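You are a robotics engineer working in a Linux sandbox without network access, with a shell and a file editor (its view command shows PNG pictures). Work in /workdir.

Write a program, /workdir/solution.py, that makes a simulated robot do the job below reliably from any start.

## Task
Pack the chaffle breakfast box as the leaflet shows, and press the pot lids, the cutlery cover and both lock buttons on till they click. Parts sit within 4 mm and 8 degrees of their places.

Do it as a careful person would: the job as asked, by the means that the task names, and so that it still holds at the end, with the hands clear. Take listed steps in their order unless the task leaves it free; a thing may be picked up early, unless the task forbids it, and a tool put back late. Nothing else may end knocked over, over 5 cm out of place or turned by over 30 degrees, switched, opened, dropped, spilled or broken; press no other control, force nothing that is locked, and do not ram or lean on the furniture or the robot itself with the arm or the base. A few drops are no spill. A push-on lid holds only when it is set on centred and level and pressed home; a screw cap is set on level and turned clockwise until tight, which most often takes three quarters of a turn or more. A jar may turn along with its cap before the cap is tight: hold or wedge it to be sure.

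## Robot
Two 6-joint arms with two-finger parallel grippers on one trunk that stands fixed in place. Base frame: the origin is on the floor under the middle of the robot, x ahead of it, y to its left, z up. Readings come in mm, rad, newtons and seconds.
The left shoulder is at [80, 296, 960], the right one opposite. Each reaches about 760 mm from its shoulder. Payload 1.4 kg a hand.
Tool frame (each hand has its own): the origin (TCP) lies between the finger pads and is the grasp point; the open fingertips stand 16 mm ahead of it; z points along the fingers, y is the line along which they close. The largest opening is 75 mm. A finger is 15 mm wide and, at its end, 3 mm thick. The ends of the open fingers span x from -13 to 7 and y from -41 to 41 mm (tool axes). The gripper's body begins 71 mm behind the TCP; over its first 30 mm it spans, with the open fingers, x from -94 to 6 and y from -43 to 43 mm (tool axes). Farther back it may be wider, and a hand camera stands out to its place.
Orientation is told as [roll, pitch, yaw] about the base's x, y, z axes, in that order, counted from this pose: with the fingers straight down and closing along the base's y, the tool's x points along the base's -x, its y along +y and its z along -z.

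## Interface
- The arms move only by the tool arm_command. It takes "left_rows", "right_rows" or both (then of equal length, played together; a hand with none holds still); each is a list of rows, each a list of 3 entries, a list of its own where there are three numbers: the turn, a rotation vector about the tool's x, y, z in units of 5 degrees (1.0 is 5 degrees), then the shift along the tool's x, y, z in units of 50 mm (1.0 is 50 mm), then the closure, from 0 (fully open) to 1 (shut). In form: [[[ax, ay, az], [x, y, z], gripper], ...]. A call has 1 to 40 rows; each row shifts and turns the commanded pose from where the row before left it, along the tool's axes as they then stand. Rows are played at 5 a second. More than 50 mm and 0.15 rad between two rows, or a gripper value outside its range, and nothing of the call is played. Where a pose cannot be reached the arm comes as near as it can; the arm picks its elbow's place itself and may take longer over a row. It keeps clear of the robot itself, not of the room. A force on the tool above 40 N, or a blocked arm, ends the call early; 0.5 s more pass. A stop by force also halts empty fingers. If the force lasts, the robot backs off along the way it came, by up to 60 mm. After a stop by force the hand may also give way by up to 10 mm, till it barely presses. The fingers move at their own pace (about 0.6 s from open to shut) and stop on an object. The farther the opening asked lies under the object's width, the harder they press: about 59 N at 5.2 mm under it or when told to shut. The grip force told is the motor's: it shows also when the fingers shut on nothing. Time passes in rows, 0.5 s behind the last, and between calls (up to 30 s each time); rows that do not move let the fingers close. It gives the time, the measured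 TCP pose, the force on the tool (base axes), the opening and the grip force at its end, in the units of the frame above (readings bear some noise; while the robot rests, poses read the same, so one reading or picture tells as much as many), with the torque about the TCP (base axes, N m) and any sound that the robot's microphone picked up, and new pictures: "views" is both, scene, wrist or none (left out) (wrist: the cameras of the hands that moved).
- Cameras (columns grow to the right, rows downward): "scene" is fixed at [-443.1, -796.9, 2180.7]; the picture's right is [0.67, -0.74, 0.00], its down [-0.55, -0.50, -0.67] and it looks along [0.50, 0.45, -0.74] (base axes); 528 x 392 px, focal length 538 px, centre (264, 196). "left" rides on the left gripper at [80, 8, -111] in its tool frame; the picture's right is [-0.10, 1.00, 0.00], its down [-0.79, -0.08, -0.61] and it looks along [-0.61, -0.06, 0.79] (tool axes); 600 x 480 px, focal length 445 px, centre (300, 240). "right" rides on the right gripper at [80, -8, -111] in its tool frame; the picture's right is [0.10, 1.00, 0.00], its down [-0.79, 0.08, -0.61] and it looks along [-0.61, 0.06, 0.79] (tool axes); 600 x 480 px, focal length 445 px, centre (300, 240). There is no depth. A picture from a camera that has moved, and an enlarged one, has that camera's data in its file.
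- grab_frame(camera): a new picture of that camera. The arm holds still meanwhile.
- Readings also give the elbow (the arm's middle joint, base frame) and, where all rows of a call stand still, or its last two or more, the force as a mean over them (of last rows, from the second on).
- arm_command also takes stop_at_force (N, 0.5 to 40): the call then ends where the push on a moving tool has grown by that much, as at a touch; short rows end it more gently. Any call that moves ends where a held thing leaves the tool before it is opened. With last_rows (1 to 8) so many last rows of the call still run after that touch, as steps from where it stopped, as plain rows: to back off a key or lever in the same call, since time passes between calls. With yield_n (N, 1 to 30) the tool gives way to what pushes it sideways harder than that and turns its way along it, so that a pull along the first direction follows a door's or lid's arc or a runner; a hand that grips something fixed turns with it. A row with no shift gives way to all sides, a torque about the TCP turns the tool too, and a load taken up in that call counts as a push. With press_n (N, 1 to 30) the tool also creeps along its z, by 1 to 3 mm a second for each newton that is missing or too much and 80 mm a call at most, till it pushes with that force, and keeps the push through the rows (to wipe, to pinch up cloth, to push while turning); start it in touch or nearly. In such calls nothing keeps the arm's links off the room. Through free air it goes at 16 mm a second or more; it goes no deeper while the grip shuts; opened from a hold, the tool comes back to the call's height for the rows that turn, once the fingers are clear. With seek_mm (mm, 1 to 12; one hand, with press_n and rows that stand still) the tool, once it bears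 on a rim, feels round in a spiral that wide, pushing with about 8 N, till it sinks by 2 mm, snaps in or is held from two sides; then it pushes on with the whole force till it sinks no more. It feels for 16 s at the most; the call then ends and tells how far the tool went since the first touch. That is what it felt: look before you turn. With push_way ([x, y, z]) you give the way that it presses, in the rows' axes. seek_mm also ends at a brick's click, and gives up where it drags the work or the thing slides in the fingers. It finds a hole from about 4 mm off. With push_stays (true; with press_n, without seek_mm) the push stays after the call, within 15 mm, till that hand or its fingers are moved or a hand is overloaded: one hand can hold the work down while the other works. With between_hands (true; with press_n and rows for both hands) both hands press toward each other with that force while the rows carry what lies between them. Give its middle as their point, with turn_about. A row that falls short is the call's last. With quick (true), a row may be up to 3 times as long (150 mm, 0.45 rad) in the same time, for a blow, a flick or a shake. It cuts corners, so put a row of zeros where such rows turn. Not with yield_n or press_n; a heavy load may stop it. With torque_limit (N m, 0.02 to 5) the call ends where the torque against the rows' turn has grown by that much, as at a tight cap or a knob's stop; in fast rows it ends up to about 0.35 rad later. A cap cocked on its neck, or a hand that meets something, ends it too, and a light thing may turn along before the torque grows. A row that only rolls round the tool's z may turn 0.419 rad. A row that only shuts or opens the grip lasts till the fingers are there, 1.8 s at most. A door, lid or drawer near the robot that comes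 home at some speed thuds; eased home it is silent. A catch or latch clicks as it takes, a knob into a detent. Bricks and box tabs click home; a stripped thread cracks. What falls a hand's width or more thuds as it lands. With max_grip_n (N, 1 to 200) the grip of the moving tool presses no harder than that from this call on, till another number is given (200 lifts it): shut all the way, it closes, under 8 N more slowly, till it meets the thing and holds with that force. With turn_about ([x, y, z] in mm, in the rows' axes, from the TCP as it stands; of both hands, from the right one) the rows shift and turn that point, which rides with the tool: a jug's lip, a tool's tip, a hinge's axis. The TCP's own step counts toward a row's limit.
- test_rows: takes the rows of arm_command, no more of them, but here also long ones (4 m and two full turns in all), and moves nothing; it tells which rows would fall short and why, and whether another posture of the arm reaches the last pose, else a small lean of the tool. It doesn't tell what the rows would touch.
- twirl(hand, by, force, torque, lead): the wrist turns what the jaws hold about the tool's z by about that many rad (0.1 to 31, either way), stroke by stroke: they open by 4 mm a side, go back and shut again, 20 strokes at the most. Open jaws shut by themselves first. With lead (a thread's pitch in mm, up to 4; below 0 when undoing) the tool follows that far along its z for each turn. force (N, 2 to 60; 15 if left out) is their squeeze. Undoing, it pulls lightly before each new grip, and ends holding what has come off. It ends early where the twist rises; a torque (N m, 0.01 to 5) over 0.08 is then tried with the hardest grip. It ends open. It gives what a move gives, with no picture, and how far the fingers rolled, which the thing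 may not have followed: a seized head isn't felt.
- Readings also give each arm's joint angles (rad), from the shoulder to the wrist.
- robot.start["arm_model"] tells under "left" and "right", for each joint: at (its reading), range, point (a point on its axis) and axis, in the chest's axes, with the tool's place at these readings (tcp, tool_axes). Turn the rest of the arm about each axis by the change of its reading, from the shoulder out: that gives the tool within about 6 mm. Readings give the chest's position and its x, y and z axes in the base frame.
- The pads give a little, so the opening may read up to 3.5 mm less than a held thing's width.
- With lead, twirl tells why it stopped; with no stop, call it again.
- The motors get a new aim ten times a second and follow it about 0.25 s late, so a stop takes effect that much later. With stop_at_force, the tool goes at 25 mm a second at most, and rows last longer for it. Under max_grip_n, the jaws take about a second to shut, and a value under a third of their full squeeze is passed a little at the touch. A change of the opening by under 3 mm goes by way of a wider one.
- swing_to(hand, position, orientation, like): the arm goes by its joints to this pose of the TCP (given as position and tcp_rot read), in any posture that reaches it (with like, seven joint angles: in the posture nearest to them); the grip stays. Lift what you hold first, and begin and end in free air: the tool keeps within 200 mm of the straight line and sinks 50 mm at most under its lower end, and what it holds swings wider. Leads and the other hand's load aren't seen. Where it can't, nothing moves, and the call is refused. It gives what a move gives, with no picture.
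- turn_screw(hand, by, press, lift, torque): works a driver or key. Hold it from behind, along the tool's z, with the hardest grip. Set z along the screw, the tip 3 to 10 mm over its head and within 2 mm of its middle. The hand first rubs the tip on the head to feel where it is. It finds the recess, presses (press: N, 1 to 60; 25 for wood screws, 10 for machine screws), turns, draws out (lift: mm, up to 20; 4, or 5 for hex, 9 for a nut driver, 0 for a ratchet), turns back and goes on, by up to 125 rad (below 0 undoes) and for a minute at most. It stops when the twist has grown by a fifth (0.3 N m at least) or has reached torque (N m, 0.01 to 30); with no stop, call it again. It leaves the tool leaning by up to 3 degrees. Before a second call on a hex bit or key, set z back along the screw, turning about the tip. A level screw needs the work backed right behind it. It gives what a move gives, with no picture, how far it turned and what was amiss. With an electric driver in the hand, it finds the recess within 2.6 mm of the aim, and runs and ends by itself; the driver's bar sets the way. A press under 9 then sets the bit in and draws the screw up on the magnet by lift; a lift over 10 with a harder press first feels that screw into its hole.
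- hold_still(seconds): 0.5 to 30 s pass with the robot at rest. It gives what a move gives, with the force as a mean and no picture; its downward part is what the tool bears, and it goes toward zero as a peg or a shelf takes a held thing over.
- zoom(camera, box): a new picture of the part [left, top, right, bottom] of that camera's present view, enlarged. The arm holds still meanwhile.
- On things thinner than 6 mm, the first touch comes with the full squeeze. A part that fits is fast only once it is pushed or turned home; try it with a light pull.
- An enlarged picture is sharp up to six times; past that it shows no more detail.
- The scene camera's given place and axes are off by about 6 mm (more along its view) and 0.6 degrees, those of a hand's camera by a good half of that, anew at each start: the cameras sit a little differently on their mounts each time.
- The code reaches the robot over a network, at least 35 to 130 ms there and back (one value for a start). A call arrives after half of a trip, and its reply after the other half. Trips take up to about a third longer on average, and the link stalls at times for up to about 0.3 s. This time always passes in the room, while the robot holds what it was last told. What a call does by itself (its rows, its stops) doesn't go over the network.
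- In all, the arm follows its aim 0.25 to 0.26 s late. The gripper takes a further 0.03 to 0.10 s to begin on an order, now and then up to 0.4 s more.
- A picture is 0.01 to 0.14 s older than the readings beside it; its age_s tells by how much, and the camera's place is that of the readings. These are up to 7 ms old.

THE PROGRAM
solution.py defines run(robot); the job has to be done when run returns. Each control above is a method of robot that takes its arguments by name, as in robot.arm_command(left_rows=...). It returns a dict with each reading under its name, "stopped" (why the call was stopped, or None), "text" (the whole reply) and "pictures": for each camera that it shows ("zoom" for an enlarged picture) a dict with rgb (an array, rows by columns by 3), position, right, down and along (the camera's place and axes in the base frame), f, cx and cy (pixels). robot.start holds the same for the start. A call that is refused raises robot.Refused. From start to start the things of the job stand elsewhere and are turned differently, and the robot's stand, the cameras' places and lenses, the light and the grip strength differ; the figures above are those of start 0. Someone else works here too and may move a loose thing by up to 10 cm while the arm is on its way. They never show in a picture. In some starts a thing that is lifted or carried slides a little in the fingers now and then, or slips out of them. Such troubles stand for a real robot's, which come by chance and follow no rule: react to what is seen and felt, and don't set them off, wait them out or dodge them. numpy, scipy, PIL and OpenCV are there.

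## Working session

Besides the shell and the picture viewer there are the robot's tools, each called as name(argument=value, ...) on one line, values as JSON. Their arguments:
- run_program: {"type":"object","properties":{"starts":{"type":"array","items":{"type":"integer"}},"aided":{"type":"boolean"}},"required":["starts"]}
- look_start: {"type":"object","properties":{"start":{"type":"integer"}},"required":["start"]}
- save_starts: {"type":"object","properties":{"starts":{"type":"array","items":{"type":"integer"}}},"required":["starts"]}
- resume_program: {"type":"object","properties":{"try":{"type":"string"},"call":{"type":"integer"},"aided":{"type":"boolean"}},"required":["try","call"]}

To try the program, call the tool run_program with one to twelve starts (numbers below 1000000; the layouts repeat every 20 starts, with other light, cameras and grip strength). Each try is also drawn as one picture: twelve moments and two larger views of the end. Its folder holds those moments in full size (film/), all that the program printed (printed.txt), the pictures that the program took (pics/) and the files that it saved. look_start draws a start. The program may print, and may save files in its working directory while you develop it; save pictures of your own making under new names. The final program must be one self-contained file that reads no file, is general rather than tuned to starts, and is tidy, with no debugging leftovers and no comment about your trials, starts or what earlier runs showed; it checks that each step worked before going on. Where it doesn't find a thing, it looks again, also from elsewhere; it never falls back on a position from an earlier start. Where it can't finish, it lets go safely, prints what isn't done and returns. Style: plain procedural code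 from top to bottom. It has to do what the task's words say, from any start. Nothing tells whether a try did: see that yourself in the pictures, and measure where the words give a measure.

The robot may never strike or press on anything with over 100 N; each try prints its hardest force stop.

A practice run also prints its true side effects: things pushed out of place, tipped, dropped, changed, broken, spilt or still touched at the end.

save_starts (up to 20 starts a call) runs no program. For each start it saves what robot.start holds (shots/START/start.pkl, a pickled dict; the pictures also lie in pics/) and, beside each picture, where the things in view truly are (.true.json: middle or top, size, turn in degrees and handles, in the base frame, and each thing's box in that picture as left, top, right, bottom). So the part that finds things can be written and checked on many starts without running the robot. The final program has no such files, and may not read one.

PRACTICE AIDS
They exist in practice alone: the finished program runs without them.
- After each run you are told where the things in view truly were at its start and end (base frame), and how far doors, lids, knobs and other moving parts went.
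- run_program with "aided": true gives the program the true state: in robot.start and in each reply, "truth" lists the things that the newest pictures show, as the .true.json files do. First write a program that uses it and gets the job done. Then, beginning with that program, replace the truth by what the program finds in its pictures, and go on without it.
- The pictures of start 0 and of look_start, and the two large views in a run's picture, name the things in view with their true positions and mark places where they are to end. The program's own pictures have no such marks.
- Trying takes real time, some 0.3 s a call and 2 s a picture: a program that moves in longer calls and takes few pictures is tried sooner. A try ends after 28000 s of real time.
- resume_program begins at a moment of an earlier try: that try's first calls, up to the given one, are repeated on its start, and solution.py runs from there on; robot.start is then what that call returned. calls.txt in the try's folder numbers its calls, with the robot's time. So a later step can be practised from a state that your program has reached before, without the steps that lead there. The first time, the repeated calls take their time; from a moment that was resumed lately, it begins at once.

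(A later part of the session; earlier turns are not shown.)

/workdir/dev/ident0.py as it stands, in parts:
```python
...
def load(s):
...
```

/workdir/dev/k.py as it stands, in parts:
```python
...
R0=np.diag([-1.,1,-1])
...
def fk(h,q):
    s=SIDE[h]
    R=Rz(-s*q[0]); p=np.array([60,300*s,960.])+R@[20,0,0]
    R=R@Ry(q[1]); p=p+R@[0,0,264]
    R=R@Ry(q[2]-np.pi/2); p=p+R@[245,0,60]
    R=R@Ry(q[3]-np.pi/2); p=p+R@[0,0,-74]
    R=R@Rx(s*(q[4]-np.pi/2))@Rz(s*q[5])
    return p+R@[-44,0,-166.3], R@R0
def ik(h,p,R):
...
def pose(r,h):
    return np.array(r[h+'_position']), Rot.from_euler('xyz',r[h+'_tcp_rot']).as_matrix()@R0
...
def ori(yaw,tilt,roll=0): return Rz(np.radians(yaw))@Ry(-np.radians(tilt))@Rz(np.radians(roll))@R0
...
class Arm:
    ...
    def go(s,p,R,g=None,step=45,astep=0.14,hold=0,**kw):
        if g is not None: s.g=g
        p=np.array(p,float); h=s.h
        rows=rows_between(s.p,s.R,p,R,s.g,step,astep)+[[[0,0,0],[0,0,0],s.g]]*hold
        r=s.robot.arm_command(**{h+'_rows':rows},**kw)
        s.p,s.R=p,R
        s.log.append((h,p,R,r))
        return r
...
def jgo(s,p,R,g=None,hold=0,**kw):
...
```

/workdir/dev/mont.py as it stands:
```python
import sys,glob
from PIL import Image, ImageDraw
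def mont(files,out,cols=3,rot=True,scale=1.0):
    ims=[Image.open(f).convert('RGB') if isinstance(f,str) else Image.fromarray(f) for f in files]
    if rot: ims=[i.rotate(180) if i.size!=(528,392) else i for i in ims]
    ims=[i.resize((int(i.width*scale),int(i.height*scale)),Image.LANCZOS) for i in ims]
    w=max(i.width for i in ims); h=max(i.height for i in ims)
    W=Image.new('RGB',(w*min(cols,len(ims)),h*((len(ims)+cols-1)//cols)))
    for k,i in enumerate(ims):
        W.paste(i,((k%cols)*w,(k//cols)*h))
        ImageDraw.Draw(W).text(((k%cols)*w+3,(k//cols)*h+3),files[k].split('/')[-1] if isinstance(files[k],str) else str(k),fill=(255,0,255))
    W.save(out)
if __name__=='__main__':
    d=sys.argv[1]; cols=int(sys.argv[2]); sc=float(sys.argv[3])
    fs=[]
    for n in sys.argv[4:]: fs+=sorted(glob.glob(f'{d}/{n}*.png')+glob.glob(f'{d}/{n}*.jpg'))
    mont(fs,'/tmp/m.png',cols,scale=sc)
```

View /tmp/m.png

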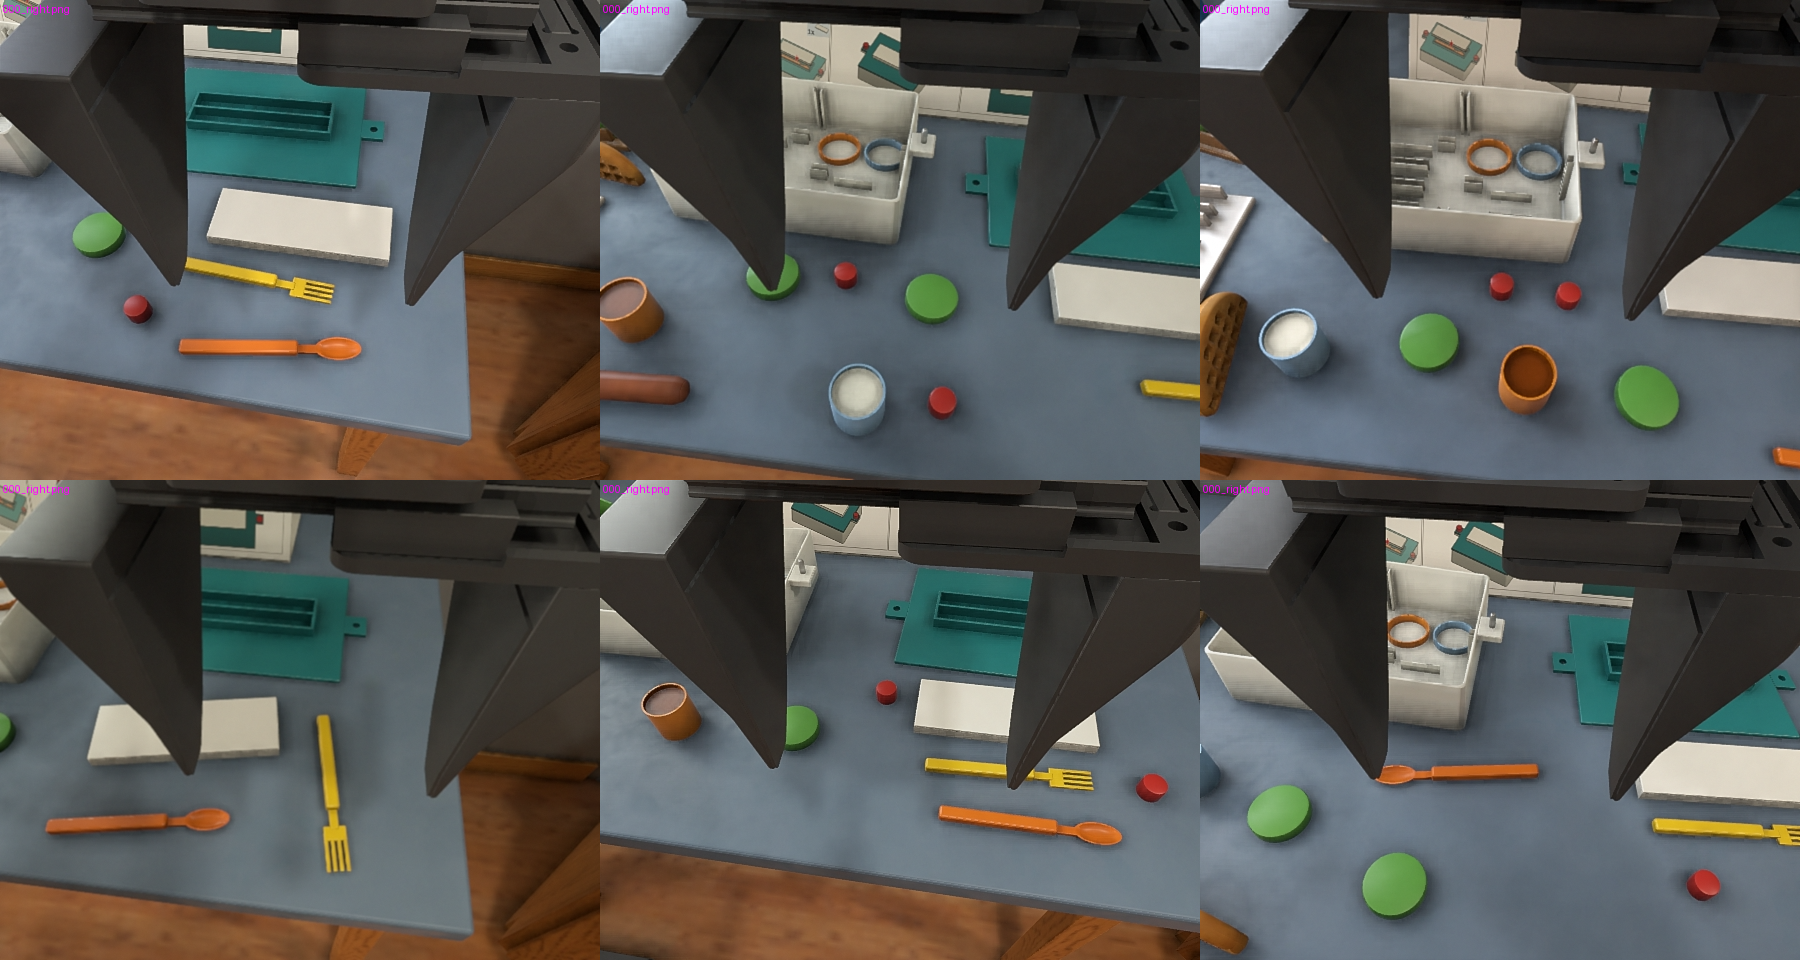

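```bash
cd /workdir; cat > solution.py <<'E'
import sys; sys.path.insert(0,'/workdir/dev')
from k import *
def run(robot):
    log=[]; out=open('out.txt','w')
    h='right'; A=Arm(robot,h,log)
    def show(tag,r):
        p,R=pose(r,h); q=ik(h,p,R)
        print(tag,'t',r['t'],'q',np.degrees(q-q0),'lag',np.degrees(ik(h,A.p,A.R)-q),'dp',A.p-p,'z %.1f'%p[2],'F',np.array(r[h+'_wrist_force']),r['stopped'] or '',file=out,flush=True)
    P=np.array([400,-220,850.]); R=ori(13,10,60); q0=ik(h,P,R)
    show('go',A.jgo(P,R))
    for i in range(3): show('hold',A.go(A.p,A.R))
    for j in range(6):
        q=q0.copy()
        for d in [.25]*4+[-.25]*8+[.25]*4:
            q[j]+=np.radians(d); show(f'j{j+1}{d:+}',A.go(*fk(h,q)))
    for st in (45,10,4):
        for z in (810,850):
            show(f'z{z} st{st}',A.go([400,-220,z],R,step=st))
            show('hold',A.go(A.p,A.R))
    A.go([400,-220,790],R,g=1)
    for z in list(range(786,715,-4))+list(range(722,795,8)): show(f'z{z}',A.go([400,-220,z],R))
    r=A.go([400,-220,720],R,step=4,stop_at_force=6); show('stopf',r); print(r['text'],file=out)
    for i in range(2): show('hold',A.go(A.p,A.R))
    show('up20',A.go(A.p+[0,0,20],A.R))
    show('up20',A.go(A.p+[0,0,20],A.R))
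    r=robot.swing_to(hand=h,position=[400,-220,800],orientation=Rot.from_matrix(R@R0).as_euler('xyz').tolist()); A.p=np.array([400,-220,800.]); show('swing',r)
    show('down',A.go([400,-220,770],R))
    r=A.go(A.p,A.R,hold=15,press_n=15); show('press',r); print(r['text'],file=out)
    for i in range(2): show('hold',A.go(A.p,A.R))
    show('up20',A.go(A.p+[0,0,20],A.R))
    show('up20',A.go(A.p+[0,0,20],A.R))
    r=robot.swing_to(hand=h,position=[400,-220,900],orientation=Rot.from_matrix(R@R0).as_euler('xyz').tolist()); A.p=np.array([400,-220,900.]); show('swing',r)
    for q3 in (1.,.7,.5,.4,.33,.5,.7):
        q=np.array([.3,0,q3,.45,1.57,1.5]); q[1]=1.75-(q3-.24)/2
        q[3]=np.radians(-55)-q[1]-q[2]+np.pi
        q[0]=.3; q[1]-=.45
        p,Rr=fk(h,q); print(p,file=out)
        if p[2]>880: show(f'q3 {q3}',A.jgo(p,Rr))
    pickle.dump(log,open('log.pkl','wb'))
E
python3 - <<'E'
import sys; sys.path.insert(0,'/workdir/dev')
from k import *
for q3 in (1.,.7,.5,.4,.33):
        q=np.array([.3,0,q3,.45,1.57,1.5]); q[1]=1.75-(q3-.24)/2
        q[3]=np.radians(-55)-q[1]-q[2]+np.pi
        q[0]=.3; q[1]-=.45
        print(q,fk('right',q)[0])
print(ik('right',np.array([400,-220,850.]),ori(13,10,60)),ik('right',np.array([400,-220,715.]),ori(13,10,60)))
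E
```

```text
[ 0.3   0.92  1.   -0.19  1.57  1.5 ] [ 732.39  -45.92 1050.93]
[ 0.3   1.07  0.7  -0.04  1.57  1.5 ] [ 754.2   -39.18 1055.53]
[0.3  1.17 0.5  0.06 1.57 1.5 ] [ 763.    -36.46 1056.88]
[0.3  1.22 0.4  0.11 1.57 1.5 ] [ 765.63  -35.64 1057.04]
[0.3  1.26 0.33 0.15 1.57 1.5 ] [ 766.78  -35.29 1056.95]
[ 0.34  0.34  1.96  0.67  1.59 -0.93] [ 0.34  0.69  2.09  0.19  1.59 -0.93]
```

```bash
cd /workdir; sed -i 's/q\[0\]=.3; q\[1\]-=.45/q[0]=-.25; q[1]-=.45/' solution.py
```

```text
(no output)
```

run_program(starts=[1])

```text
start 1: the program ran to its end; ended at 141 s after 161 calls; force stops 0; side effects: none; picture: runs/008_start1/film.png
truly, at the start (base frame, mm): breakfast box middle [579.0, 3.0, 778.0], turned -91.0 degrees; long divider middle [660.0, 260.0, 775.0], turned -90.0 degrees; short divider middle [628.0, 260.0, 775.0], turned -90.0 degrees; short divider middle [596.0, 260.0, 775.0], turned -90.0 degrees; ice pack middle [743.0, 340.0, 766.0], turned -177.0 degrees; chaffle half middle [758.0, 228.0, 763.0], turned 85.0 degrees; chaffle half middle [547.0, 210.0, 763.0], turned 82.0 degrees; chaffle half middle [328.0, 200.0, 763.0], turned -65.0 degrees; sausage link middle [332.0, 74.0, 750.0], turned -87.0 degrees; sausage link middle [604.0, 529.0, 750.0], turned -179.0 degrees; syrup pot middle [387.0, 93.0, 759.0], turned -135.0 degrees; cream cheese pot middle [340.0, -95.0, 759.0], turned -96.0 degrees; breakfast box lid middle [591.0, -303.0, 748.0], turned -90.0 degrees; travel fork middle [384.0, -381.0, 744.0], turned -89.0 degrees; travel spoon middle [339.0, -430.0, 744.0], turned 87.0 degrees; pot lid middle [443.0, -3.0, 745.0], turned -69.0 degrees
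truly, at the end (base frame, mm): breakfast box middle [579.0, 3.0, 778.0], turned -91.0 degrees; long divider middle [660.0, 260.0, 775.0], turned -90.0 degrees; short divider middle [628.0, 260.0, 775.0], turned -90.0 degrees; short divider middle [596.0, 260.0, 775.0], turned -90.0 degrees; ice pack middle [743.0, 340.0, 766.0], turned -177.0 degrees; chaffle half middle [758.0, 228.0, 763.0], turned 85.0 degrees; chaffle half middle [547.0, 210.0, 763.0], turned 82.0 degrees; chaffle half middle [472.0, 480.0, 768.0], turned 29.0 degrees; chaffle half middle [328.0, 200.0, 763.0], turned -65.0 degrees; sausage link middle [332.0, 74.0, 750.0], turned -87.0 degrees; sausage link middle [604.0, 529.0, 750.0], turned -179.0 degrees; syrup pot middle [387.0, 93.0, 759.0], turned -135.0 degrees; breakfast box lid middle [591.0, -303.0, 748.0], turned -90.0 degrees; travel fork middle [384.0, -381.0, 744.0], turned -89.0 degrees; travel spoon middle [339.0, -430.0, 744.0], turned 87.0 degrees; pot lid middle [443.0, -3.0, 745.0], turned -69.0 degrees
```

```bash
cd /workdir; cut -c1-150 runs/008_start1/out.txt | grep -v '^left\|^chest\|^right_' | awk '/^j[1-6]/{ if($1 ~ /^j[1356]/ ) next } {print}' | sed 's/  */ /g'
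```

```text
go t 2.4 q [ 0.17 -0.14 -0.59 0.52 -0.09 0.29] lag [-0.17 0.14 0.59 -0.52 0.09 -0.29] dp [-1.1 -1.9 -3. ] z 853.0 F [2.1 0.5 0.9] 
hold t 3.1 q [ 0.01 -0.08 -0.57 0.45 -0.09 0.31] lag [-0.01 0.08 0.57 -0.45 0.09 -0.31] dp [-1.4 -1. -2.6] z 852.6 F [ 0.2 -0.1 0. ] 
hold t 3.9 q [ 0.01 -0.08 -0.57 0.45 -0.09 0.31] lag [-0.01 0.08 0.57 -0.45 0.09 -0.31] dp [-1.4 -1. -2.6] z 852.6 F [0.5 0.4 0.6] 
hold t 4.7 q [-0. -0.07 -0.55 0.42 -0.09 0.29] lag [ 0. 0.07 0.55 -0.42 0.09 -0.29] dp [-1.4 -0.9 -2.5] z 852.5 F [-0.6 0.7 0.3] 
j2+0.25 t 17.6 q [-0.21 -0.13 -0.03 -0.1 -0.11 -0.03] lag [0.21 0.38 0.03 0.1 0.11 0.03] dp [-1.46 0.54 -2.23] z 850.8 F [-0.2 -0.1 1. ] 
j2+0.25 t 18.4 q [-0.12 0.24 -0.13 0.11 -0.03 0.02] lag [ 0.12 0.26 0.13 -0.11 0.03 -0.02] dp [-0.92 0.37 -1.95] z 849.1 F [-0.4 0. 0.2] 
j2+0.25 t 19.1 q [ 0.12 0.5 -0.18 0.03 0.06 0.19] lag [-0.12 0.25 0.18 -0.03 -0.06 -0.19] dp [-1.18 -1.09 -2.17] z 847.9 F [ 0.4 -0.1 0.2] 
j2+0.25 t 19.9 q [ 0.05 0.77 -0.27 0.18 0.02 0.16] lag [-0.05 0.23 0.27 -0.18 -0.02 -0.16] dp [-1.16 -0.76 -2.39] z 846.7 F [-0.7 0.2 1.3] 
j2-0.25 t 20.7 q [-0.04 0.78 -0.37 0.24 -0.12 0.08] lag [ 0.04 -0.03 0.37 -0.24 0.12 -0.08] dp [-1.08 -0.49 -1.17] z 846.9 F [0.9 0.5 0. ] 
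j2-0.25 t 21.4 q [ 0.1 0.8 -0.41 0.33 0.01 0.26] lag [-0.1 -0.3 0.41 -0.33 -0.01 -0.26] dp [-0.22 -0.83 0.15] z 847.0 F [ 1.1 -0.2 -0.4] 
j2-0.25 t 22.2 q [ 0.05 0.81 -0.42 0.31 0.16 0.19] lag [-0.05 -0.56 0.42 -0.31 -0.16 -0.19] dp [-0.16 0.04 1.47] z 847.1 F [ 1.4 0.3 -0.8] 
j2-0.25 t 23.0 q [-0.02 0.49 -0.37 0.22 0.05 0.1 ] lag [ 0.02 -0.49 0.37 -0.22 -0.05 -0.1 ] dp [-0.4 0.1 1.3] z 848.7 F [ 1.5 0.7 -0.2] 
j2-0.25 t 23.7 q [ 0.05 0.49 -0.44 0.33 0.1 0.17] lag [-0.05 -0.74 0.44 -0.33 -0.1 -0.17] dp [ 0.15 -0.04 2.43] z 849.0 F [-1.3 -1.4 -2.3] 
j2-0.25 t 24.5 q [ 0.09 0.3 -0.45 0.29 0.09 0.28] lag [-0.09 -0.8 0.45 -0.29 -0.09 -0.28] dp [ 0.19 -0.38 2.76] z 850.1 F [ 0.5 0.3 -0.3] 
j2-0.25 t 25.3 q [ 0.03 0.12 -0.54 0.41 0.06 0.24] lag [-0.03 -0.87 0.54 -0.41 -0.06 -0.24] dp [ 0.13 -0.13 2.79] z 851.5 F [ 0.6 1.3 -2. ] 
j2-0.25 t 26.0 q [-0.02 -0.24 -0.4 0.26 0.03 0.16] lag [ 0.02 -0.76 0.4 -0.26 -0.03 -0.16] dp [0.06 0.13 2.73] z 853.0 F [ 1.1 0.5 -0.5] 
j2+0.25 t 26.8 q [ 0.05 -0.25 -0.35 0.12 0.1 0.17] lag [-0.05 -0.5 0.35 -0.12 -0.1 -0.17] dp [-0.57 -0.33 1.39] z 852.9 F [ 1.7 -0.5 0. ] 
j2+0.25 t 27.6 q [-0.02 -0.19 -0.32 0.13 0.02 0.11] lag [ 0.02 -0.31 0.32 -0.13 -0.02 -0.11] dp [-0.81 -0.18 0.46] z 852.4 F [-0.3 0.3 0.8] 
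j2+0.25 t 28.3 q [-0.1 -0.28 -0.08 -0.12 0.08 0.08] lag [ 0.1 0.03 0.08 0.12 -0.08 -0.08] dp [-1.15 0.46 -0.57] z 852.0 F [1.8 1.2 0.4] 
j2+0.25 t 29.1 q [-0.18 -0.15 -0.05 0.14 -0.22 0.12] lag [ 0.18 0.15 0.05 -0.14 0.22 -0.12] dp [-0. 0.4 -0.9] z 850.9 F [-0.8 -0.4 1.8] 
j4+0.25 t 42.4 q [-0.2 0.12 -0.47 0.75 -0.09 -0.01] lag [ 0.2 -0.12 0.47 -0.5 0.09 0.01] dp [-0.79 0.75 -1.07] z 851.0 F [1.8 1.1 0.7] 
j4+0.25 t 43.1 q [ 0.07 0.18 -0.5 0.72 -0.06 0.14] lag [-0.07 -0.18 0.5 -0.22 0.06 -0.14] dp [-1.48 -1.2 -0.93] z 850.8 F [ 1.1 0.6 -0.1] 
j4+0.25 t 43.9 q [ 0.01 0.17 -0.37 0.75 -0.06 0.01] lag [-0.01 -0.17 0.37 -0. 0.06 -0.01] dp [-1.77 -0.86 -0.48] z 850.3 F [0.1 0.5 0.8] 
j4+0.25 t 44.7 q [-0.09 0.23 -0.37 1.35 -0.04 -0.01] lag [ 0.09 -0.23 0.37 -0.35 0.04 0.01] dp [-0.46 0.29 -0.13] z 849.9 F [-3.2 -0.2 1.1] 
j4-0.25 t 45.4 q [ 0.08 0.17 -0.4 1.05 0.12 0.11] lag [-0.08 -0.17 0.4 -0.3 -0.12 -0.11] dp [-0.77 -0.46 -0.68] z 850.5 F [ 0.3 0.5 -0.1] 
j4-0.25 t 46.2 q [-0.06 0.21 -0.46 1.1 -0.05 0.05] lag [ 0.06 -0.21 0.46 -0.6 0.05 -0.05] dp [ 0.02 0.2 -0.53] z 850.4 F [-0.4 -0.6 -0.6] 
j4-0.25 t 47.0 q [-0.04 0.14 -0.18 0.39 -0.04 0.09] lag [ 0.04 -0.14 0.18 -0.14 0.04 -0.09] dp [-0.19 0.05 0.13] z 849.8 F [1.4 1.5 0.1] 
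j4-0.25 t 47.7 q [-0.05 0.15 -0.17 0.37 -0.06 -0.03] lag [ 0.05 -0.15 0.17 -0.37 0.06 0.03] dp [0.7 0.4 0.3] z 849.7 F [-0.2 -0.3 0.3] 
j4-0.25 t 48.5 q [ 0.13 0.08 -0.1 -0.1 0.11 0.17] lag [-0.13 -0.08 0.1 -0.15 -0.11 -0.17] dp [ 0.39 -0.45 0.07] z 850.0 F [ 3.2 0.6 -0.1] 
j4-0.25 t 49.3 q [-0.02 0.1 -0.08 -0.2 -0.01 0.03] lag [ 0.02 -0.1 0.08 -0.3 0.01 -0.03] dp [0.88 0.4 0.34] z 849.8 F [0.9 0.2 0.3] 
j4-0.25 t 50.0 q [-0.09 0.13 -0.12 -0.53 0.01 -0.02] lag [ 0.09 -0.13 0.12 -0.22 -0.01 0.02] dp [0.26 0.76 0.32] z 849.9 F [ 0.4 -0.3 -1.6] 
j4-0.25 t 50.8 q [ 0.07 0.13 -0.01 -0.63 0.03 0.09] lag [-0.07 -0.13 0.01 -0.37 -0.03 -0.09] dp [1.75 0.21 0.81] z 849.5 F [-0.5 -0.7 0. ] 
j4+0.25 t 51.6 q [ 0.07 0.12 -0.03 -0.61 0.03 0.09] lag [-0.07 -0.12 0.03 -0.14 -0.03 -0.09] dp [ 0.76 -0.14 0.62] z 849.6 F [ 0.7 -0.4 -0.3] 
j4+0.25 t 52.3 q [ 0.11 0.14 0.01 -0.63 0.09 0.11] lag [-0.11 -0.14 -0.01 0.13 -0.09 -0.11] dp [-0.02 -0.5 0.74] z 849.4 F [ 0.7 0.8 -0.8] 
j4+0.25 t 53.1 q [-0. 0.06 0.2 -0.65 0.02 0.12] lag [ 0. -0.06 -0.2 0.4 -0.02 -0.12] dp [-0.21 -0.05 1.07] z 849.0 F [ 1.7 0.6 -0.6] 
j4+0.25 t 53.8 q [-0.22 0.18 0.04 -0.13 -0.23 -0.04] lag [ 0.22 -0.18 -0.04 0.13 0.23 0.04] dp [-0.1 0.7 1.3] z 848.7 F [-4.9 -0.7 -0.5] 
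z810 st45 t 79.3 q [-0.06 4.67 3.31 -8.08 -0.11 -0.17] lag [ 0.06 0.03 0.55 -0.49 0.11 0.17] dp [-1.8 -0.5 -2.1] z 812.1 F [1. 0.5 1.6] 
hold t 80.0 q [ 0.07 4.68 3.28 -8.1 -0.07 -0.16] lag [-0.07 0.02 0.58 -0.47 0.07 0.16] dp [-1.9 -1.3 -2.2] z 812.2 F [0.4 0.1 0.2] 
z850 st45 t 80.8 q [ 0.11 0.34 -0.06 0.03 -0.03 -0.1 ] lag [-0.11 -0.34 0.06 -0.03 0.03 0.1 ] dp [ 0.5 -0.6 1.7] z 848.3 F [-2.5 -1.5 -2.1] 
hold t 81.6 q [ 0.13 0.35 -0.06 0.01 -0.03 -0.08] lag [-0.13 -0.35 0.06 -0.01 0.03 0.08] dp [ 0.5 -0.7 1.8] z 848.2 F [-0.1 -0.2 -1.2] 
z810 st10 t 82.9 q [ 0.1 4.43 3.51 -8.24 -0.09 -0.12] lag [-0.1 0.28 0.35 -0.33 0.09 0.12] dp [-1.5 -1.4 -2.8] z 812.8 F [2.9 0.5 1.3] 
hold t 83.7 q [-0.04 4.46 3.49 -8.25 -0.1 -0.14] lag [ 0.04 0.25 0.37 -0.32 0.1 0.14] dp [-1.8 -0.6 -2.7] z 812.7 F [0.7 0.6 0.7] 
z850 st10 t 85.0 q [-0.06 0.55 0.13 -0.13 -0.08 -0.1 ] lag [ 0.06 -0.55 -0.13 0.13 0.08 0.1 ] dp [1.2 0.6 3.7] z 846.3 F [-0.6 0.2 -1.7] 
hold t 85.8 q [-0.06 0.57 0.1 -0.12 -0.08 -0.11] lag [ 0.06 -0.57 -0.1 0.12 0.08 0.11] dp [1.1 0.6 3.7] z 846.3 F [ 0.9 0.3 -1.1] 
z810 st4 t 88.4 q [ 0.2 4.42 3.57 -8.18 -0.01 0.03] lag [-0.2 0.28 0.29 -0.39 0.01 -0.03] dp [-0.7 -1.6 -2.6] z 812.6 F [ 2.7 0.5 -0.3] 
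hold t 89.2 q [ 0.12 4.43 3.59 -8.21 -0.01 0. ] lag [-0.12 0.27 0.27 -0.36 0.01 -0. ] dp [-0.8 -1.1 -2.5] z 812.5 F [-0.3 0.2 1.2] 
z850 st4 t 91.7 q [ 0.02 0.35 0.35 -0.18 -0.03 -0.03] lag [-0.02 -0.35 -0.35 0.18 0.03 0.03] dp [2. 0.5 3.4] z 846.6 F [ 0.3 0.8 -1.2] 
hold t 92.5 q [ 0.04 0.37 0.35 -0.2 -0.03 -0.01] lag [-0.04 -0.37 -0.35 0.2 0.03 0.01] dp [2. 0.4 3.5] z 846.5 F [-0.6 -0.5 -1. ] 
z786 t 94.4 q [ -0.08 7.73 5.59 -13.48 -0.22 -0.23] lag [ 0.08 0.34 -0.06 -0.12 0.22 0.23] dp [-0.2 -0.1 -1.6] z 787.6 F [-1.4 -0.7 0.1] 
z782 t 95.1 q [ -0.15 8.26 5.76 -14.31 -0.22 -0.35] lag [ 0.15 0.41 0. -0.12 0.22 0.35] dp [-1. 0.1 -2.2] z 784.2 F [-0.4 -0.3 0.9] 
z778 t 95.9 q [ -0.09 8.96 5.94 -15.19 -0.21 -0.29] lag [ 0.09 0.31 0.03 -0.06 0.21 0.29] dp [-1.1 -0.3 -1.8] z 779.8 F [-0.2 0.9 0.6] 
z774 t 96.7 q [ -0.06 9.52 6.14 -15.92 -0.15 -0.27] lag [ 0.06 0.37 0.03 -0.14 0.15 0.27] dp [-0.9 -0.3 -2.1] z 776.1 F [0.2 0. 0.3] 
z770 t 97.4 q [ -0.06 10.24 6.19 -16.59 -0.22 -0.27] lag [ 0.06 0.28 0.17 -0.29 0.22 0.27] dp [-1. -0.5 -2. ] z 772.0 F [ 0.2 -0.2 0.2] 
z766 t 98.2 q [ -0.01 10.93 6.31 -17.5 -0.14 -0.17] lag [ 0.01 0.22 0.22 -0.19 0.14 0.17] dp [-1.5 -0.8 -1.9] z 767.9 F [-0.1 -0.4 1.2] 
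z762 t 98.9 q [ 0.14 11.55 6.34 -18.1 -0.18 -0.24] lag [-0.14 0.25 0.35 -0.39 0.18 0.24] dp [-1.5 -1.9 -2.4] z 764.4 F [-2.7 -1.2 2.2] 
z758 t 99.7 q [ -0.02 12.21 6.44 -18.81 -0.22 -0.23] lag [ 0.02 0.25 0.4 -0.49 0.22 0.23] dp [-1.7 -1. -2.5] z 760.5 F [-0.4 0.2 -0.2] 
z754 t 100.5 q [ -0.05 12.89 6.53 -19.64 -0.19 -0.26] lag [ 0.05 0.23 0.43 -0.45 0.19 0.26] dp [-2.1 -0.9 -2.5] z 756.5 F [1. 0.4 1.3] 
z750 t 101.2 q [ 0.01 13.16 6.71 -20.08 -0.18 -0.2 ] lag [-0.01 0.63 0.37 -0.79 0.18 0.2 ] dp [-1.6 -1.1 -4.5] z 754.5 F [-4.5 -1.2 2.3] 
z746 t 102.0 q [ 0.13 13.2 6.75 -20.21 -0.13 -0.14] lag [-0.13 1.28 0.43 -1.45 0.13 0.14] dp [-1.5 -1.7 -8.2] z 754.2 F [-0.2 -0.3 5.7] 
z742 t 102.8 q [ -0.02 13.24 6.81 -20.29 -0.01 -0.19] lag [ 0.02 1.93 0.45 -2.15 0.01 0.19] dp [ -1.6 -0.4 -11.9] z 753.9 F [-5.1 -1.3 10.6]
z738 t 103.5 q [ 0.03 13.34 6.75 -20.25 0.09 -0.16] lag [-0.03 2.53 0.6 -2.96 -0.09 0.16] dp [ -1.6 -0.4 -15.6] z 753.6 F [-4.1 0.5 12.8]
z734 t 104.3 q [ 0.16 13.38 6.76 -20.29 0.31 -0.11] lag [-0.16 3.2 0.64 -3.69 -0.31 0.11] dp [ -1.5 -0.6 -19.5] z 753.5 F [-5.7 -1. 13.9]
z730 t 105.0 q [ 0.64 13.66 6.63 -20.31 1.22 0.24] lag [-0.64 3.63 0.81 -4.42 -1.22 -0.24] dp [ -1.4 -1. -22.9] z 752.9 F [-6.7 0.5 16.8]
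z726 t 105.8 q [ 0.8 13.77 6.64 -20.44 1.63 0.46] lag [-0.8 4.23 0.83 -5.04 -1.63 -0.46] dp [ -1.4 -0.9 -26.5] z 752.5 F [-8. 1.4 20. ]
z722 t 106.6 q [ 0.85 13.97 6.38 -20.19 1.68 0.38] lag [-0.85 4.77 1.11 -6.04 -1.68 -0.38] dp [ -1.6 -1.1 -30.2] z 752.2 F [-8.4 1.9 22.9]
z718 t 107.3 q [ 0.85 14.02 6.39 -20.24 1.68 0.38] lag [-0.85 5.45 1.1 -6.72 -1.68 -0.38] dp [ -1.6 -1.1 -33.9] z 751.9 F [-9.1 1.6 26. ]
z722 t 108.1 q [ 0.82 14. 6.3 -20.04 1.61 0.36] lag [-0.82 4.74 1.19 -6.18 -1.61 -0.36] dp [ -1.5 -1.1 -30.2] z 752.2 F [-7.7 1.4 21.7]
z730 t 108.8 q [ 0.84 13.87 6.27 -19.88 1.63 0.5 ] lag [-0.84 3.42 1.18 -4.86 -1.63 -0.5 ] dp [ -1.4 -1.2 -23. ] z 753.0 F [-2.9 2.8 16.1]
z738 t 109.6 q [ 0.82 13.78 6.26 -19.79 1.61 0.36] lag [-0.82 2.09 1.08 -3.42 -1.61 -0.36] dp [ -1.5 -1.1 -15.5] z 753.5 F [-1. 2.2 10.6]
z746 t 110.4 q [ 0.69 13.62 6.31 -19.79 1.37 0.5 ] lag [-0.69 0.86 0.87 -1.87 -1.37 -0.5 ] dp [-1.6 -1.1 -8.1] z 754.1 F [-0.1 2.1 5.8] 
z754 t 111.2 q [ 0.41 13.39 6.35 -19.58 0.82 0.4 ] lag [-0.41 -0.27 0.61 -0.51 -0.82 -0.4 ] dp [-1.2 -0.8 -0.8] z 754.8 F [ 1.8 2.2 -0.1] 
z762 t 112.0 q [ 0.39 12.15 6.45 -18.27 0.53 0.29] lag [-0.39 -0.35 0.24 -0.22 -0.53 -0.29] dp [ 0.6 -0.8 0.9] z 761.1 F [ 0. 1.4 -0.8] 
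z770 t 112.7 q [ 0.17 11.07 6.16 -16.66 0.47 0.17] lag [-0.17 -0.54 0.2 -0.22 -0.47 -0.17] dp [1.2 0.7 2.2] z 767.8 F [ 1.1 1.4 -2.1] 
z778 t 113.5 q [ 0.17 9.73 5.9 -15.17 0.41 0.19] lag [-0.17 -0.45 0.07 -0.08 -0.41 -0.19] dp [1.2 0.5 2.1] z 775.9 F [-2.5 0. -0.4] 
z786 t 114.3 q [ 0.18 8.44 5.48 -13.46 0.41 0.19] lag [-0.18 -0.37 0.05 -0.14 -0.41 -0.19] dp [1.3 0.5 1.7] z 784.3 F [ 0.7 0. -0.7] 
z794 t 115.0 q [ 0.15 7.2 5.02 -11.75 0.41 0.17] lag [-0.15 -0.29 0.01 -0.18 -0.41 -0.17] dp [1.4 0.7 1.4] z 792.6 F [ 0.1 0.7 -1.3] 
stopf t 118.3 q [ 0.18 13.23 6.58 -19.8 0.37 0.12] lag [-0.18 5.87 0.92 -6.8 -0.37 -0.12] dp [ -1.2 -0.5 -34.8] z 754.8 F [0.5 1.1 0.5] s
t: 118.3
right joints allow a turn about the tool's z of: [3.142, -1.047]
stopped in row 14 (right hand): the force on the tool changed by as much as was asked; the commanded pose now lies on the row's line, as far along as 
hold t 119.1 q [ 0.18 13.22 6.6 -19.81 0.37 0.12] lag [-0.18 5.89 0.89 -6.79 -0.37 -0.12] dp [ -1.1 -0.5 -34.8] z 754.8 F [-0.1 -0.4 0.6]
hold t 119.8 q [ 0.18 13.22 6.6 -19.81 0.37 0.12] lag [-0.18 5.89 0.89 -6.79 -0.37 -0.12] dp [ -1.1 -0.5 -34.8] z 754.8 F [0.5 0.7 0.9] 
up20 t 120.6 q [ -0.02 10.53 5.94 -15.93 0.11 0.03] lag [ 0.02 4.99 1.37 -6.89 -0.11 -0.03] dp [ 0.8 0.7 -31.2] z 771.2 F [-1.3 0.2 -3. ]
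up20 t 121.4 q [ -0.08 7.35 4.83 -11.94 0.18 -0.02] lag [ 0.08 4.78 1.93 -6.95 -0.18 0.02] dp [ -0.4 0.9 -32.3] z 792.3 F [ 1.2 0.6 -1.4]
swing t 122.2 q [ 0.07 6.51 4.84 -10.96 0.2 0. ] lag [-0.07 -0.45 -0.23 0.28 -0.2 -0. ] dp [1.5 0.7 3.2] z 796.8 F [ 1.2 1. -0.2] 
down t 122.9 q [ -0. 10.25 6.41 -16.92 0.18 -0.03] lag [ 0. 0.27 -0.05 0.04 -0.18 0.03] dp [-0.8 0.3 -1.5] z 771.5 F [-0.5 0.9 1.7] 
press t 126.7 q [ 0.28 14.3 5.26 -18.53 0.79 0.22] lag [-0.28 -3.77 1.1 1.66 -0.79 -0.22] dp [-2. -0.2 17.1] z 752.9 F [-7.3 0.6 17.5] 
t: 126.7
right joints allow a turn about the tool's z of: [3.142, -1.047]
hold t 127.4 q [ 0.29 14.28 5.24 -18.51 0.79 0.24] lag [-0.29 -3.76 1.11 1.63 -0.79 -0.24] dp [-2. -0.3 17. ] z 753.0 F [-6.3 1. 15.9] 
hold t 128.2 q [ 0.29 14.28 5.24 -18.51 0.79 0.24] lag [-0.29 -3.76 1.11 1.63 -0.79 -0.24] dp [-2. -0.3 17. ] z 753.0 F [-6.8 0.4 16.3] 
up20 t 129.0 q [ 0.23 14.11 5.09 -18.08 0.71 0.17] lag [-0.23 -6.62 0.2 5.32 -0.71 -0.17] dp [-2.1 -0.1 35.6] z 754.4 F [-1.2 3. 3. ] 
up20 t 129.7 q [ -0.22 11.44 4.86 -15.74 0.43 -0.04] lag [ 0.22 -6.74 -0.99 7.17 -0.43 0.04] dp [-3.6 1.5 40.2] z 769.8 F [ 0.2 -1. -2. ] 
swing t 130.7 q [-0.02 -4.77 -6.62 10.56 0.46 -0.04] lag [ 0.02 0.6 -0.1 0.33 -0.46 0.04] dp [-1.8 0.9 -3.4] z 903.4 F [-2.5 -1.1 -1.3] 
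[ 766.03 -434.85 1050.93]
q3 1.0 t 135.9 q [-33.87 32.76 -54.82 -48.53 -1.43 139.39] lag [-0.06 0.31 0.06 -0.63 0.24 0.06] dp [ 0.73 -1.65 -1.67] z 1052.6 F [ 0.1 0.8 -0
[ 788.15 -440.49 1055.53]
q3 0.7 t 136.9 q [-33.67 41.75 -72.56 -40.29 -1.25 139.31] lag [-0.26 -0.08 0.61 -0.27 0.06 0.14] dp [-0.85 -3.39 -2.97] z 1058.5 F [-13.9 3.6 
[ 797.07 -442.77 1056.88]
q3 0.5 t 137.7 q [-33.82 48.06 -84.98 -34.25 -1.29 139.3 ] lag [-0.11 -0.66 1.57 -0.59 0.1 0.14] dp [-1.03 -1.47 -2.32] z 1059.2 F [-9.2 2.3 0
[ 799.75 -443.45 1057.04]
q3 0.4 t 138.4 q [-33.64 51.23 -91.47 -31.04 -1.24 139.31] lag [-0.28 -0.97 2.33 -0.94 0.05 0.13] dp [-1.25 -3.65 -3.36] z 1060.4 F [-8.6 1.7 0
[ 800.91 -443.75 1056.95]
q3 0.33 t 139.2 q [-33.8 51.94 -92.93 -30.4 -1.29 139.3 ] lag [-0.12 0.33 -0.22 0.43 0.1 0.14] dp [-0.09 -1.95 -4.05] z 1061.0 F [-1.6 0.1 
[ 797.07 -442.77 1056.88]
q3 0.5 t 140.0 q [-33.82 48.22 -83.67 -34.63 -1.24 139.41] lag [-0.1 -0.83 0.26 -0.21 0.05 0.03] dp [-1.43 -1.17 9.18] z 1047.7 F [ 8.9 -1.7 1
[ 788.15 -440.49 1055.53]
q3 0.7 t 140.8 q [-33.76 42.04 -71.9 -40.55 -1.2 139.42] lag [-0.17 -0.37 -0.04 -0.01 0.01 0.02] dp [-0.95 -1.99 5.13] z 1050.4 F [15. -3.4 0
```

```bash
cd /workdir; grep '^j[15]' runs/008_start1/out.txt | sed 's/  */ /g' | cut -c1-160; grep -A1 'stopped in' runs/008_start1/out.txt | cut -c1-400; python3 - <<'E'
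import pickle
log=pickle.load(open('/workdir/runs/008_start1/log.pkl','rb'))
for h,p,R,r in log:
    for l in r['text'].split('\n'):
        if not l.startswith(('t:','left_','right_','chest')) and 'joints allow' not in l: print(l)
E
```

```text
j1+0.25 t 5.5 q [ 0.1 -0.17 -0.15 0.07 -0.09 0.12] lag [ 0.15 0.17 0.15 -0.07 0.09 -0.12] dp [-0.95 0.28 -1.5 ] z 851.5 F [ 0.2 -0.1 0.2] 
j1+0.25 t 6.2 q [ 0.39 -0.15 -0.14 0.1 -0.01 -0.01] lag [ 0.11 0.15 0.14 -0.1 0.01 0.01] dp [-0.81 0.36 -1.4 ] z 851.4 F [2.5 0.6 0.8] 
j1+0.25 t 7.0 q [ 0.66 -0.1 -0.18 0.1 0.01 0.14] lag [ 0.09 0.1 0.18 -0.1 -0.01 -0.14] dp [-0.88 0.24 -1.3 ] z 851.3 F [0.6 0.5 0.1] 
j1+0.25 t 7.7 q [ 0.78 -0.13 -0.14 0.09 -0.02 -0.03] lag [ 0.22 0.13 0.14 -0.09 0.02 0.03] dp [-1.05 1.02 -1.3 ] z 851.3 F [ 0.6 -0.2 0.5] 
j1-0.25 t 8.5 q [ 0.65 -0.08 -0.25 0.19 -0.05 -0.04] lag [ 0.1 0.08 0.25 -0.19 0.05 0.04] dp [-0.98 0.14 -1.4 ] z 851.4 F [2.5 0.1 0.2] 
j1-0.25 t 9.3 q [ 0.4 -0.09 -0.19 0.19 -0.08 -0. ] lag [ 0.1 0.09 0.19 -0.19 0.08 0. ] dp [-0.61 0.16 -1.2 ] z 851.2 F [-3.5 -0.6 -0.3] 
j1-0.25 t 10.0 q [ 0.33 -0.11 -0.13 0.15 -0.07 0.04] lag [-0.08 0.11 0.13 -0.15 0.07 -0.04] dp [-0.15 -0.82 -1.1 ] z 851.1 F [-1.2 -0.2 0.3] 
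j1-0.25 t 10.8 q [ 0.24 -0.11 -0.16 0.18 -0.08 0.01] lag [-0.24 0.11 0.16 -0.18 0.08 -0.01] dp [-0. -1.8 -1.2] z 851.2 F [-1.7 0.4 -0.3] 
j1-0.25 t 11.5 q [-0.13 -0.1 -0.12 0.13 -0.08 -0.01] lag [-0.12 0.1 0.12 -0.13 0.08 0.01] dp [-0.15 -1.08 -1. ] z 851.0 F [-0.9 0. 0. ] 
j1-0.25 t 12.3 q [-0.45 -0.06 -0.16 0.18 -0.14 -0.16] lag [-0.05 0.06 0.16 -0.18 0.14 0.16] dp [-0.31 -0.77 -0.9 ] z 850.9 F [-0.2 0.1 0.3] 
j1-0.25 t 13.1 q [-0.67 -0.06 -0.21 0.17 -0.09 -0.04] lag [-0.08 0.06 0.21 -0.17 0.09 0.04] dp [-0.48 -0.96 -1.1 ] z 851.1 F [-4.1 -0.5 0.9] 
j1-0.25 t 13.8 q [-0.88 -0.16 -0.05 0.08 -0.06 -0.08] lag [-0.12 0.16 0.05 -0.08 0.06 0.08] dp [-0.16 -0.95 -1.1 ] z 851.1 F [ 0.3 1.1 -0.3] 
j1+0.25 t 14.6 q [-0.72 -0.12 -0.1 0.04 -0.01 0.03] lag [-0.03 0.12 0.1 -0.04 0.01 -0.03] dp [-0.58 -0.46 -1.1 ] z 851.1 F [ 0.5 0.5 -0.1] 
j1+0.25 t 15.3 q [-0.59 -0.09 -0.17 0.16 -0.07 0.04] lag [ 0.09 0.09 0.17 -0.16 0.07 -0.04] dp [-0.51 0.13 -1.1 ] z 851.1 F [ 1. -0.3 0.5] 
j1+0.25 t 16.1 q [-0.35 -0.06 -0.1 0.07 -0.09 -0.07] lag [ 0.1 0.06 0.1 -0.07 0.09 0.07] dp [-0.55 0.22 -0.7 ] z 850.7 F [ 0.4 -0.3 0.1] 
j1+0.25 t 16.9 q [-0.28 -0.05 -0.12 0.08 -0.08 0. ] lag [ 0.28 0.05 0.12 -0.08 0.08 -0. ] dp [-0.8 1.3 -0.7] z 850.7 F [-0.7 -0.4 -0.7] 
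j5+0.25 t 54.6 q [ 0.03 0.05 0.15 -0.18 0.08 0.12] lag [-0.03 -0.05 -0.15 0.18 0.17 -0.12] dp [ 0.51 -0.59 0.97] z 849.2 F [ 3.1 1. -0.2] 
j5+0.25 t 55.4 q [-0.12 0.12 0.1 -0.12 -0. 0.03] lag [ 0.12 -0.12 -0.1 0.12 0.5 -0.03] dp [ 0.63 -0.58 1.44] z 848.9 F [ 1.3 -0.7 0.3] 
j5+0.25 t 56.1 q [ 0.02 0.08 0.1 -0.01 0.6 0.09] lag [-0.02 -0.08 -0.1 0.01 0.15 -0.09] dp [ 0.94 -0.27 1.01] z 849.5 F [ 0.5 -0.5 -0.2] 
j5+0.25 t 56.9 q [-0.17 0.14 0.06 -0.01 0.59 0.02] lag [ 0.17 -0.14 -0.06 0.01 0.41 -0.02] dp [0.65 0.04 1.29] z 849.4 F [-1.9 -0.1 -1.8] 
j5-0.25 t 57.7 q [ 0.17 0.11 0.09 -0.02 0.62 0.18] lag [-0.17 -0.11 -0.09 0.02 0.13 -0.18] dp [ 1.14 -1.17 1.11] z 849.4 F [ 0.4 -0.7 -2.7] 
j5-0.25 t 58.4 q [ 0.03 0.11 0.14 -0.02 0.58 0.16] lag [-0.03 -0.11 -0.14 0.02 -0.08 -0.16] dp [1.03 0.32 1.14] z 849.2 F [-0.2 -0.2 -0.9] 
j5-0.25 t 59.2 q [ 0.05 0.12 0.12 -0.09 0.27 0.11] lag [-0.05 -0.12 -0.12 0.09 -0.02 -0.11] dp [ 0.71 -0.09 1.17] z 849.0 F [-3. -1. -0.3] 
j5-0.25 t 60.0 q [ 0.03 0.12 0.1 -0.07 0.26 0.09] lag [-0.03 -0.12 -0.1 0.07 -0.26 -0.09] dp [0.4 0.7 0.9] z 849.1 F [-0.3 -0.1 -0.6] 
j5-0.25 t 60.8 q [-0. 0.13 0.06 -0.09 0.01 0.09] lag [ 0. -0.13 -0.06 0.09 -0.26 -0.09] dp [0.08 0.79 0.84] z 849.0 F [ 0.7 -0.6 0.3] 
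j5-0.25 t 61.5 q [ 0.01 0.15 0.11 0. -0.44 0.26] lag [-0.01 -0.15 -0.11 -0. -0.06 -0.26] dp [1.07 0.38 1.27] z 848.4 F [-2.3 -0.8 -0.1] 
j5-0.25 t 62.3 q [ 0.03 0.14 0.09 0.03 -0.44 0.27] lag [-0.03 -0.14 -0.09 -0.03 -0.31 -0.27] dp [0.85 0.97 1.02] z 848.5 F [-0.7 0.6 -1.3] 
j5-0.25 t 63.0 q [ 0.14 0.1 0.01 0.14 -0.66 0.18] lag [-0.14 -0.1 -0.01 -0.14 -0.34 -0.18] dp [0.83 0.37 0.46] z 848.9 F [ 1.6 0.2 -0.5] 
j5+0.25 t 63.8 q [ 0. 0.18 0.03 0.07 -0.63 0.1 ] lag [-0. -0.18 -0.03 -0.07 -0.12 -0.1 ] dp [0.75 0.57 1.12] z 848.4 F [-0.4 -0.6 -0.9] 
j5+0.25 t 64.6 q [ 0. 0.18 0.03 0.07 -0.63 0.1 ] lag [-0. -0.18 -0.03 -0.07 0.13 -0.1 ] dp [ 0.97 -0.12 1.27] z 848.4 F [-0.7 -0.1 -0.9] 
j5+0.25 t 65.3 q [ 0.12 0.14 0.04 0.05 -0.28 0.24] lag [-0.12 -0.14 -0.04 -0.05 0.03 -0.24] dp [ 1.08 -0.61 1.04] z 848.8 F [ 1.2 1. -0.9] 
j5+0.25 t 66.1 q [-0.13 0.04 0.05 0.08 -0.39 0.12] lag [ 0.13 -0.04 -0.05 -0.08 0.39 -0.12] dp [ 0.9 -0.1 0.7] z 849.3 F [0.9 0.4 0. ] 
stopf t 118.3 q [  0.18  13.23   6.58 -19.8    0.37   0.12] lag [-0.18  5.87  0.92 -6.8  -0.37 -0.12] dp [ -1.2  -0.5 -34.8] z 754.8 F [0.5 1.1 0.5] stopped in row 14 (right hand): the force on the tool changed by as much as was asked; the commanded pose now lies on the row's line, as far along as the tool got
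t: 118.3
--
stopped in row 14 (right hand): the force on the tool changed by as much as was asked; the commanded pose now lies on the row's line, as far along as the tool got
hold t 119.1 q [  0.18  13.22   6.6  -19.81   0.37   0.12] lag [-0.18  5.89  0.89 -6.79 -0.37 -0.12] dp [ -1.1  -0.5 -34.8] z 754.8 F [-0.1 -0.4  0.6] 
stopped in row 14 (right hand): the force on the tool changed by as much as was asked; the commanded pose now lies on the row's line, as far along as the tool got
```

```bash
cd /workdir
python3 dev/mont.py runs/005_start3/pics 3 1.0 020 021 023 024 026 027 030 031 033
```

```text
(no output)
```

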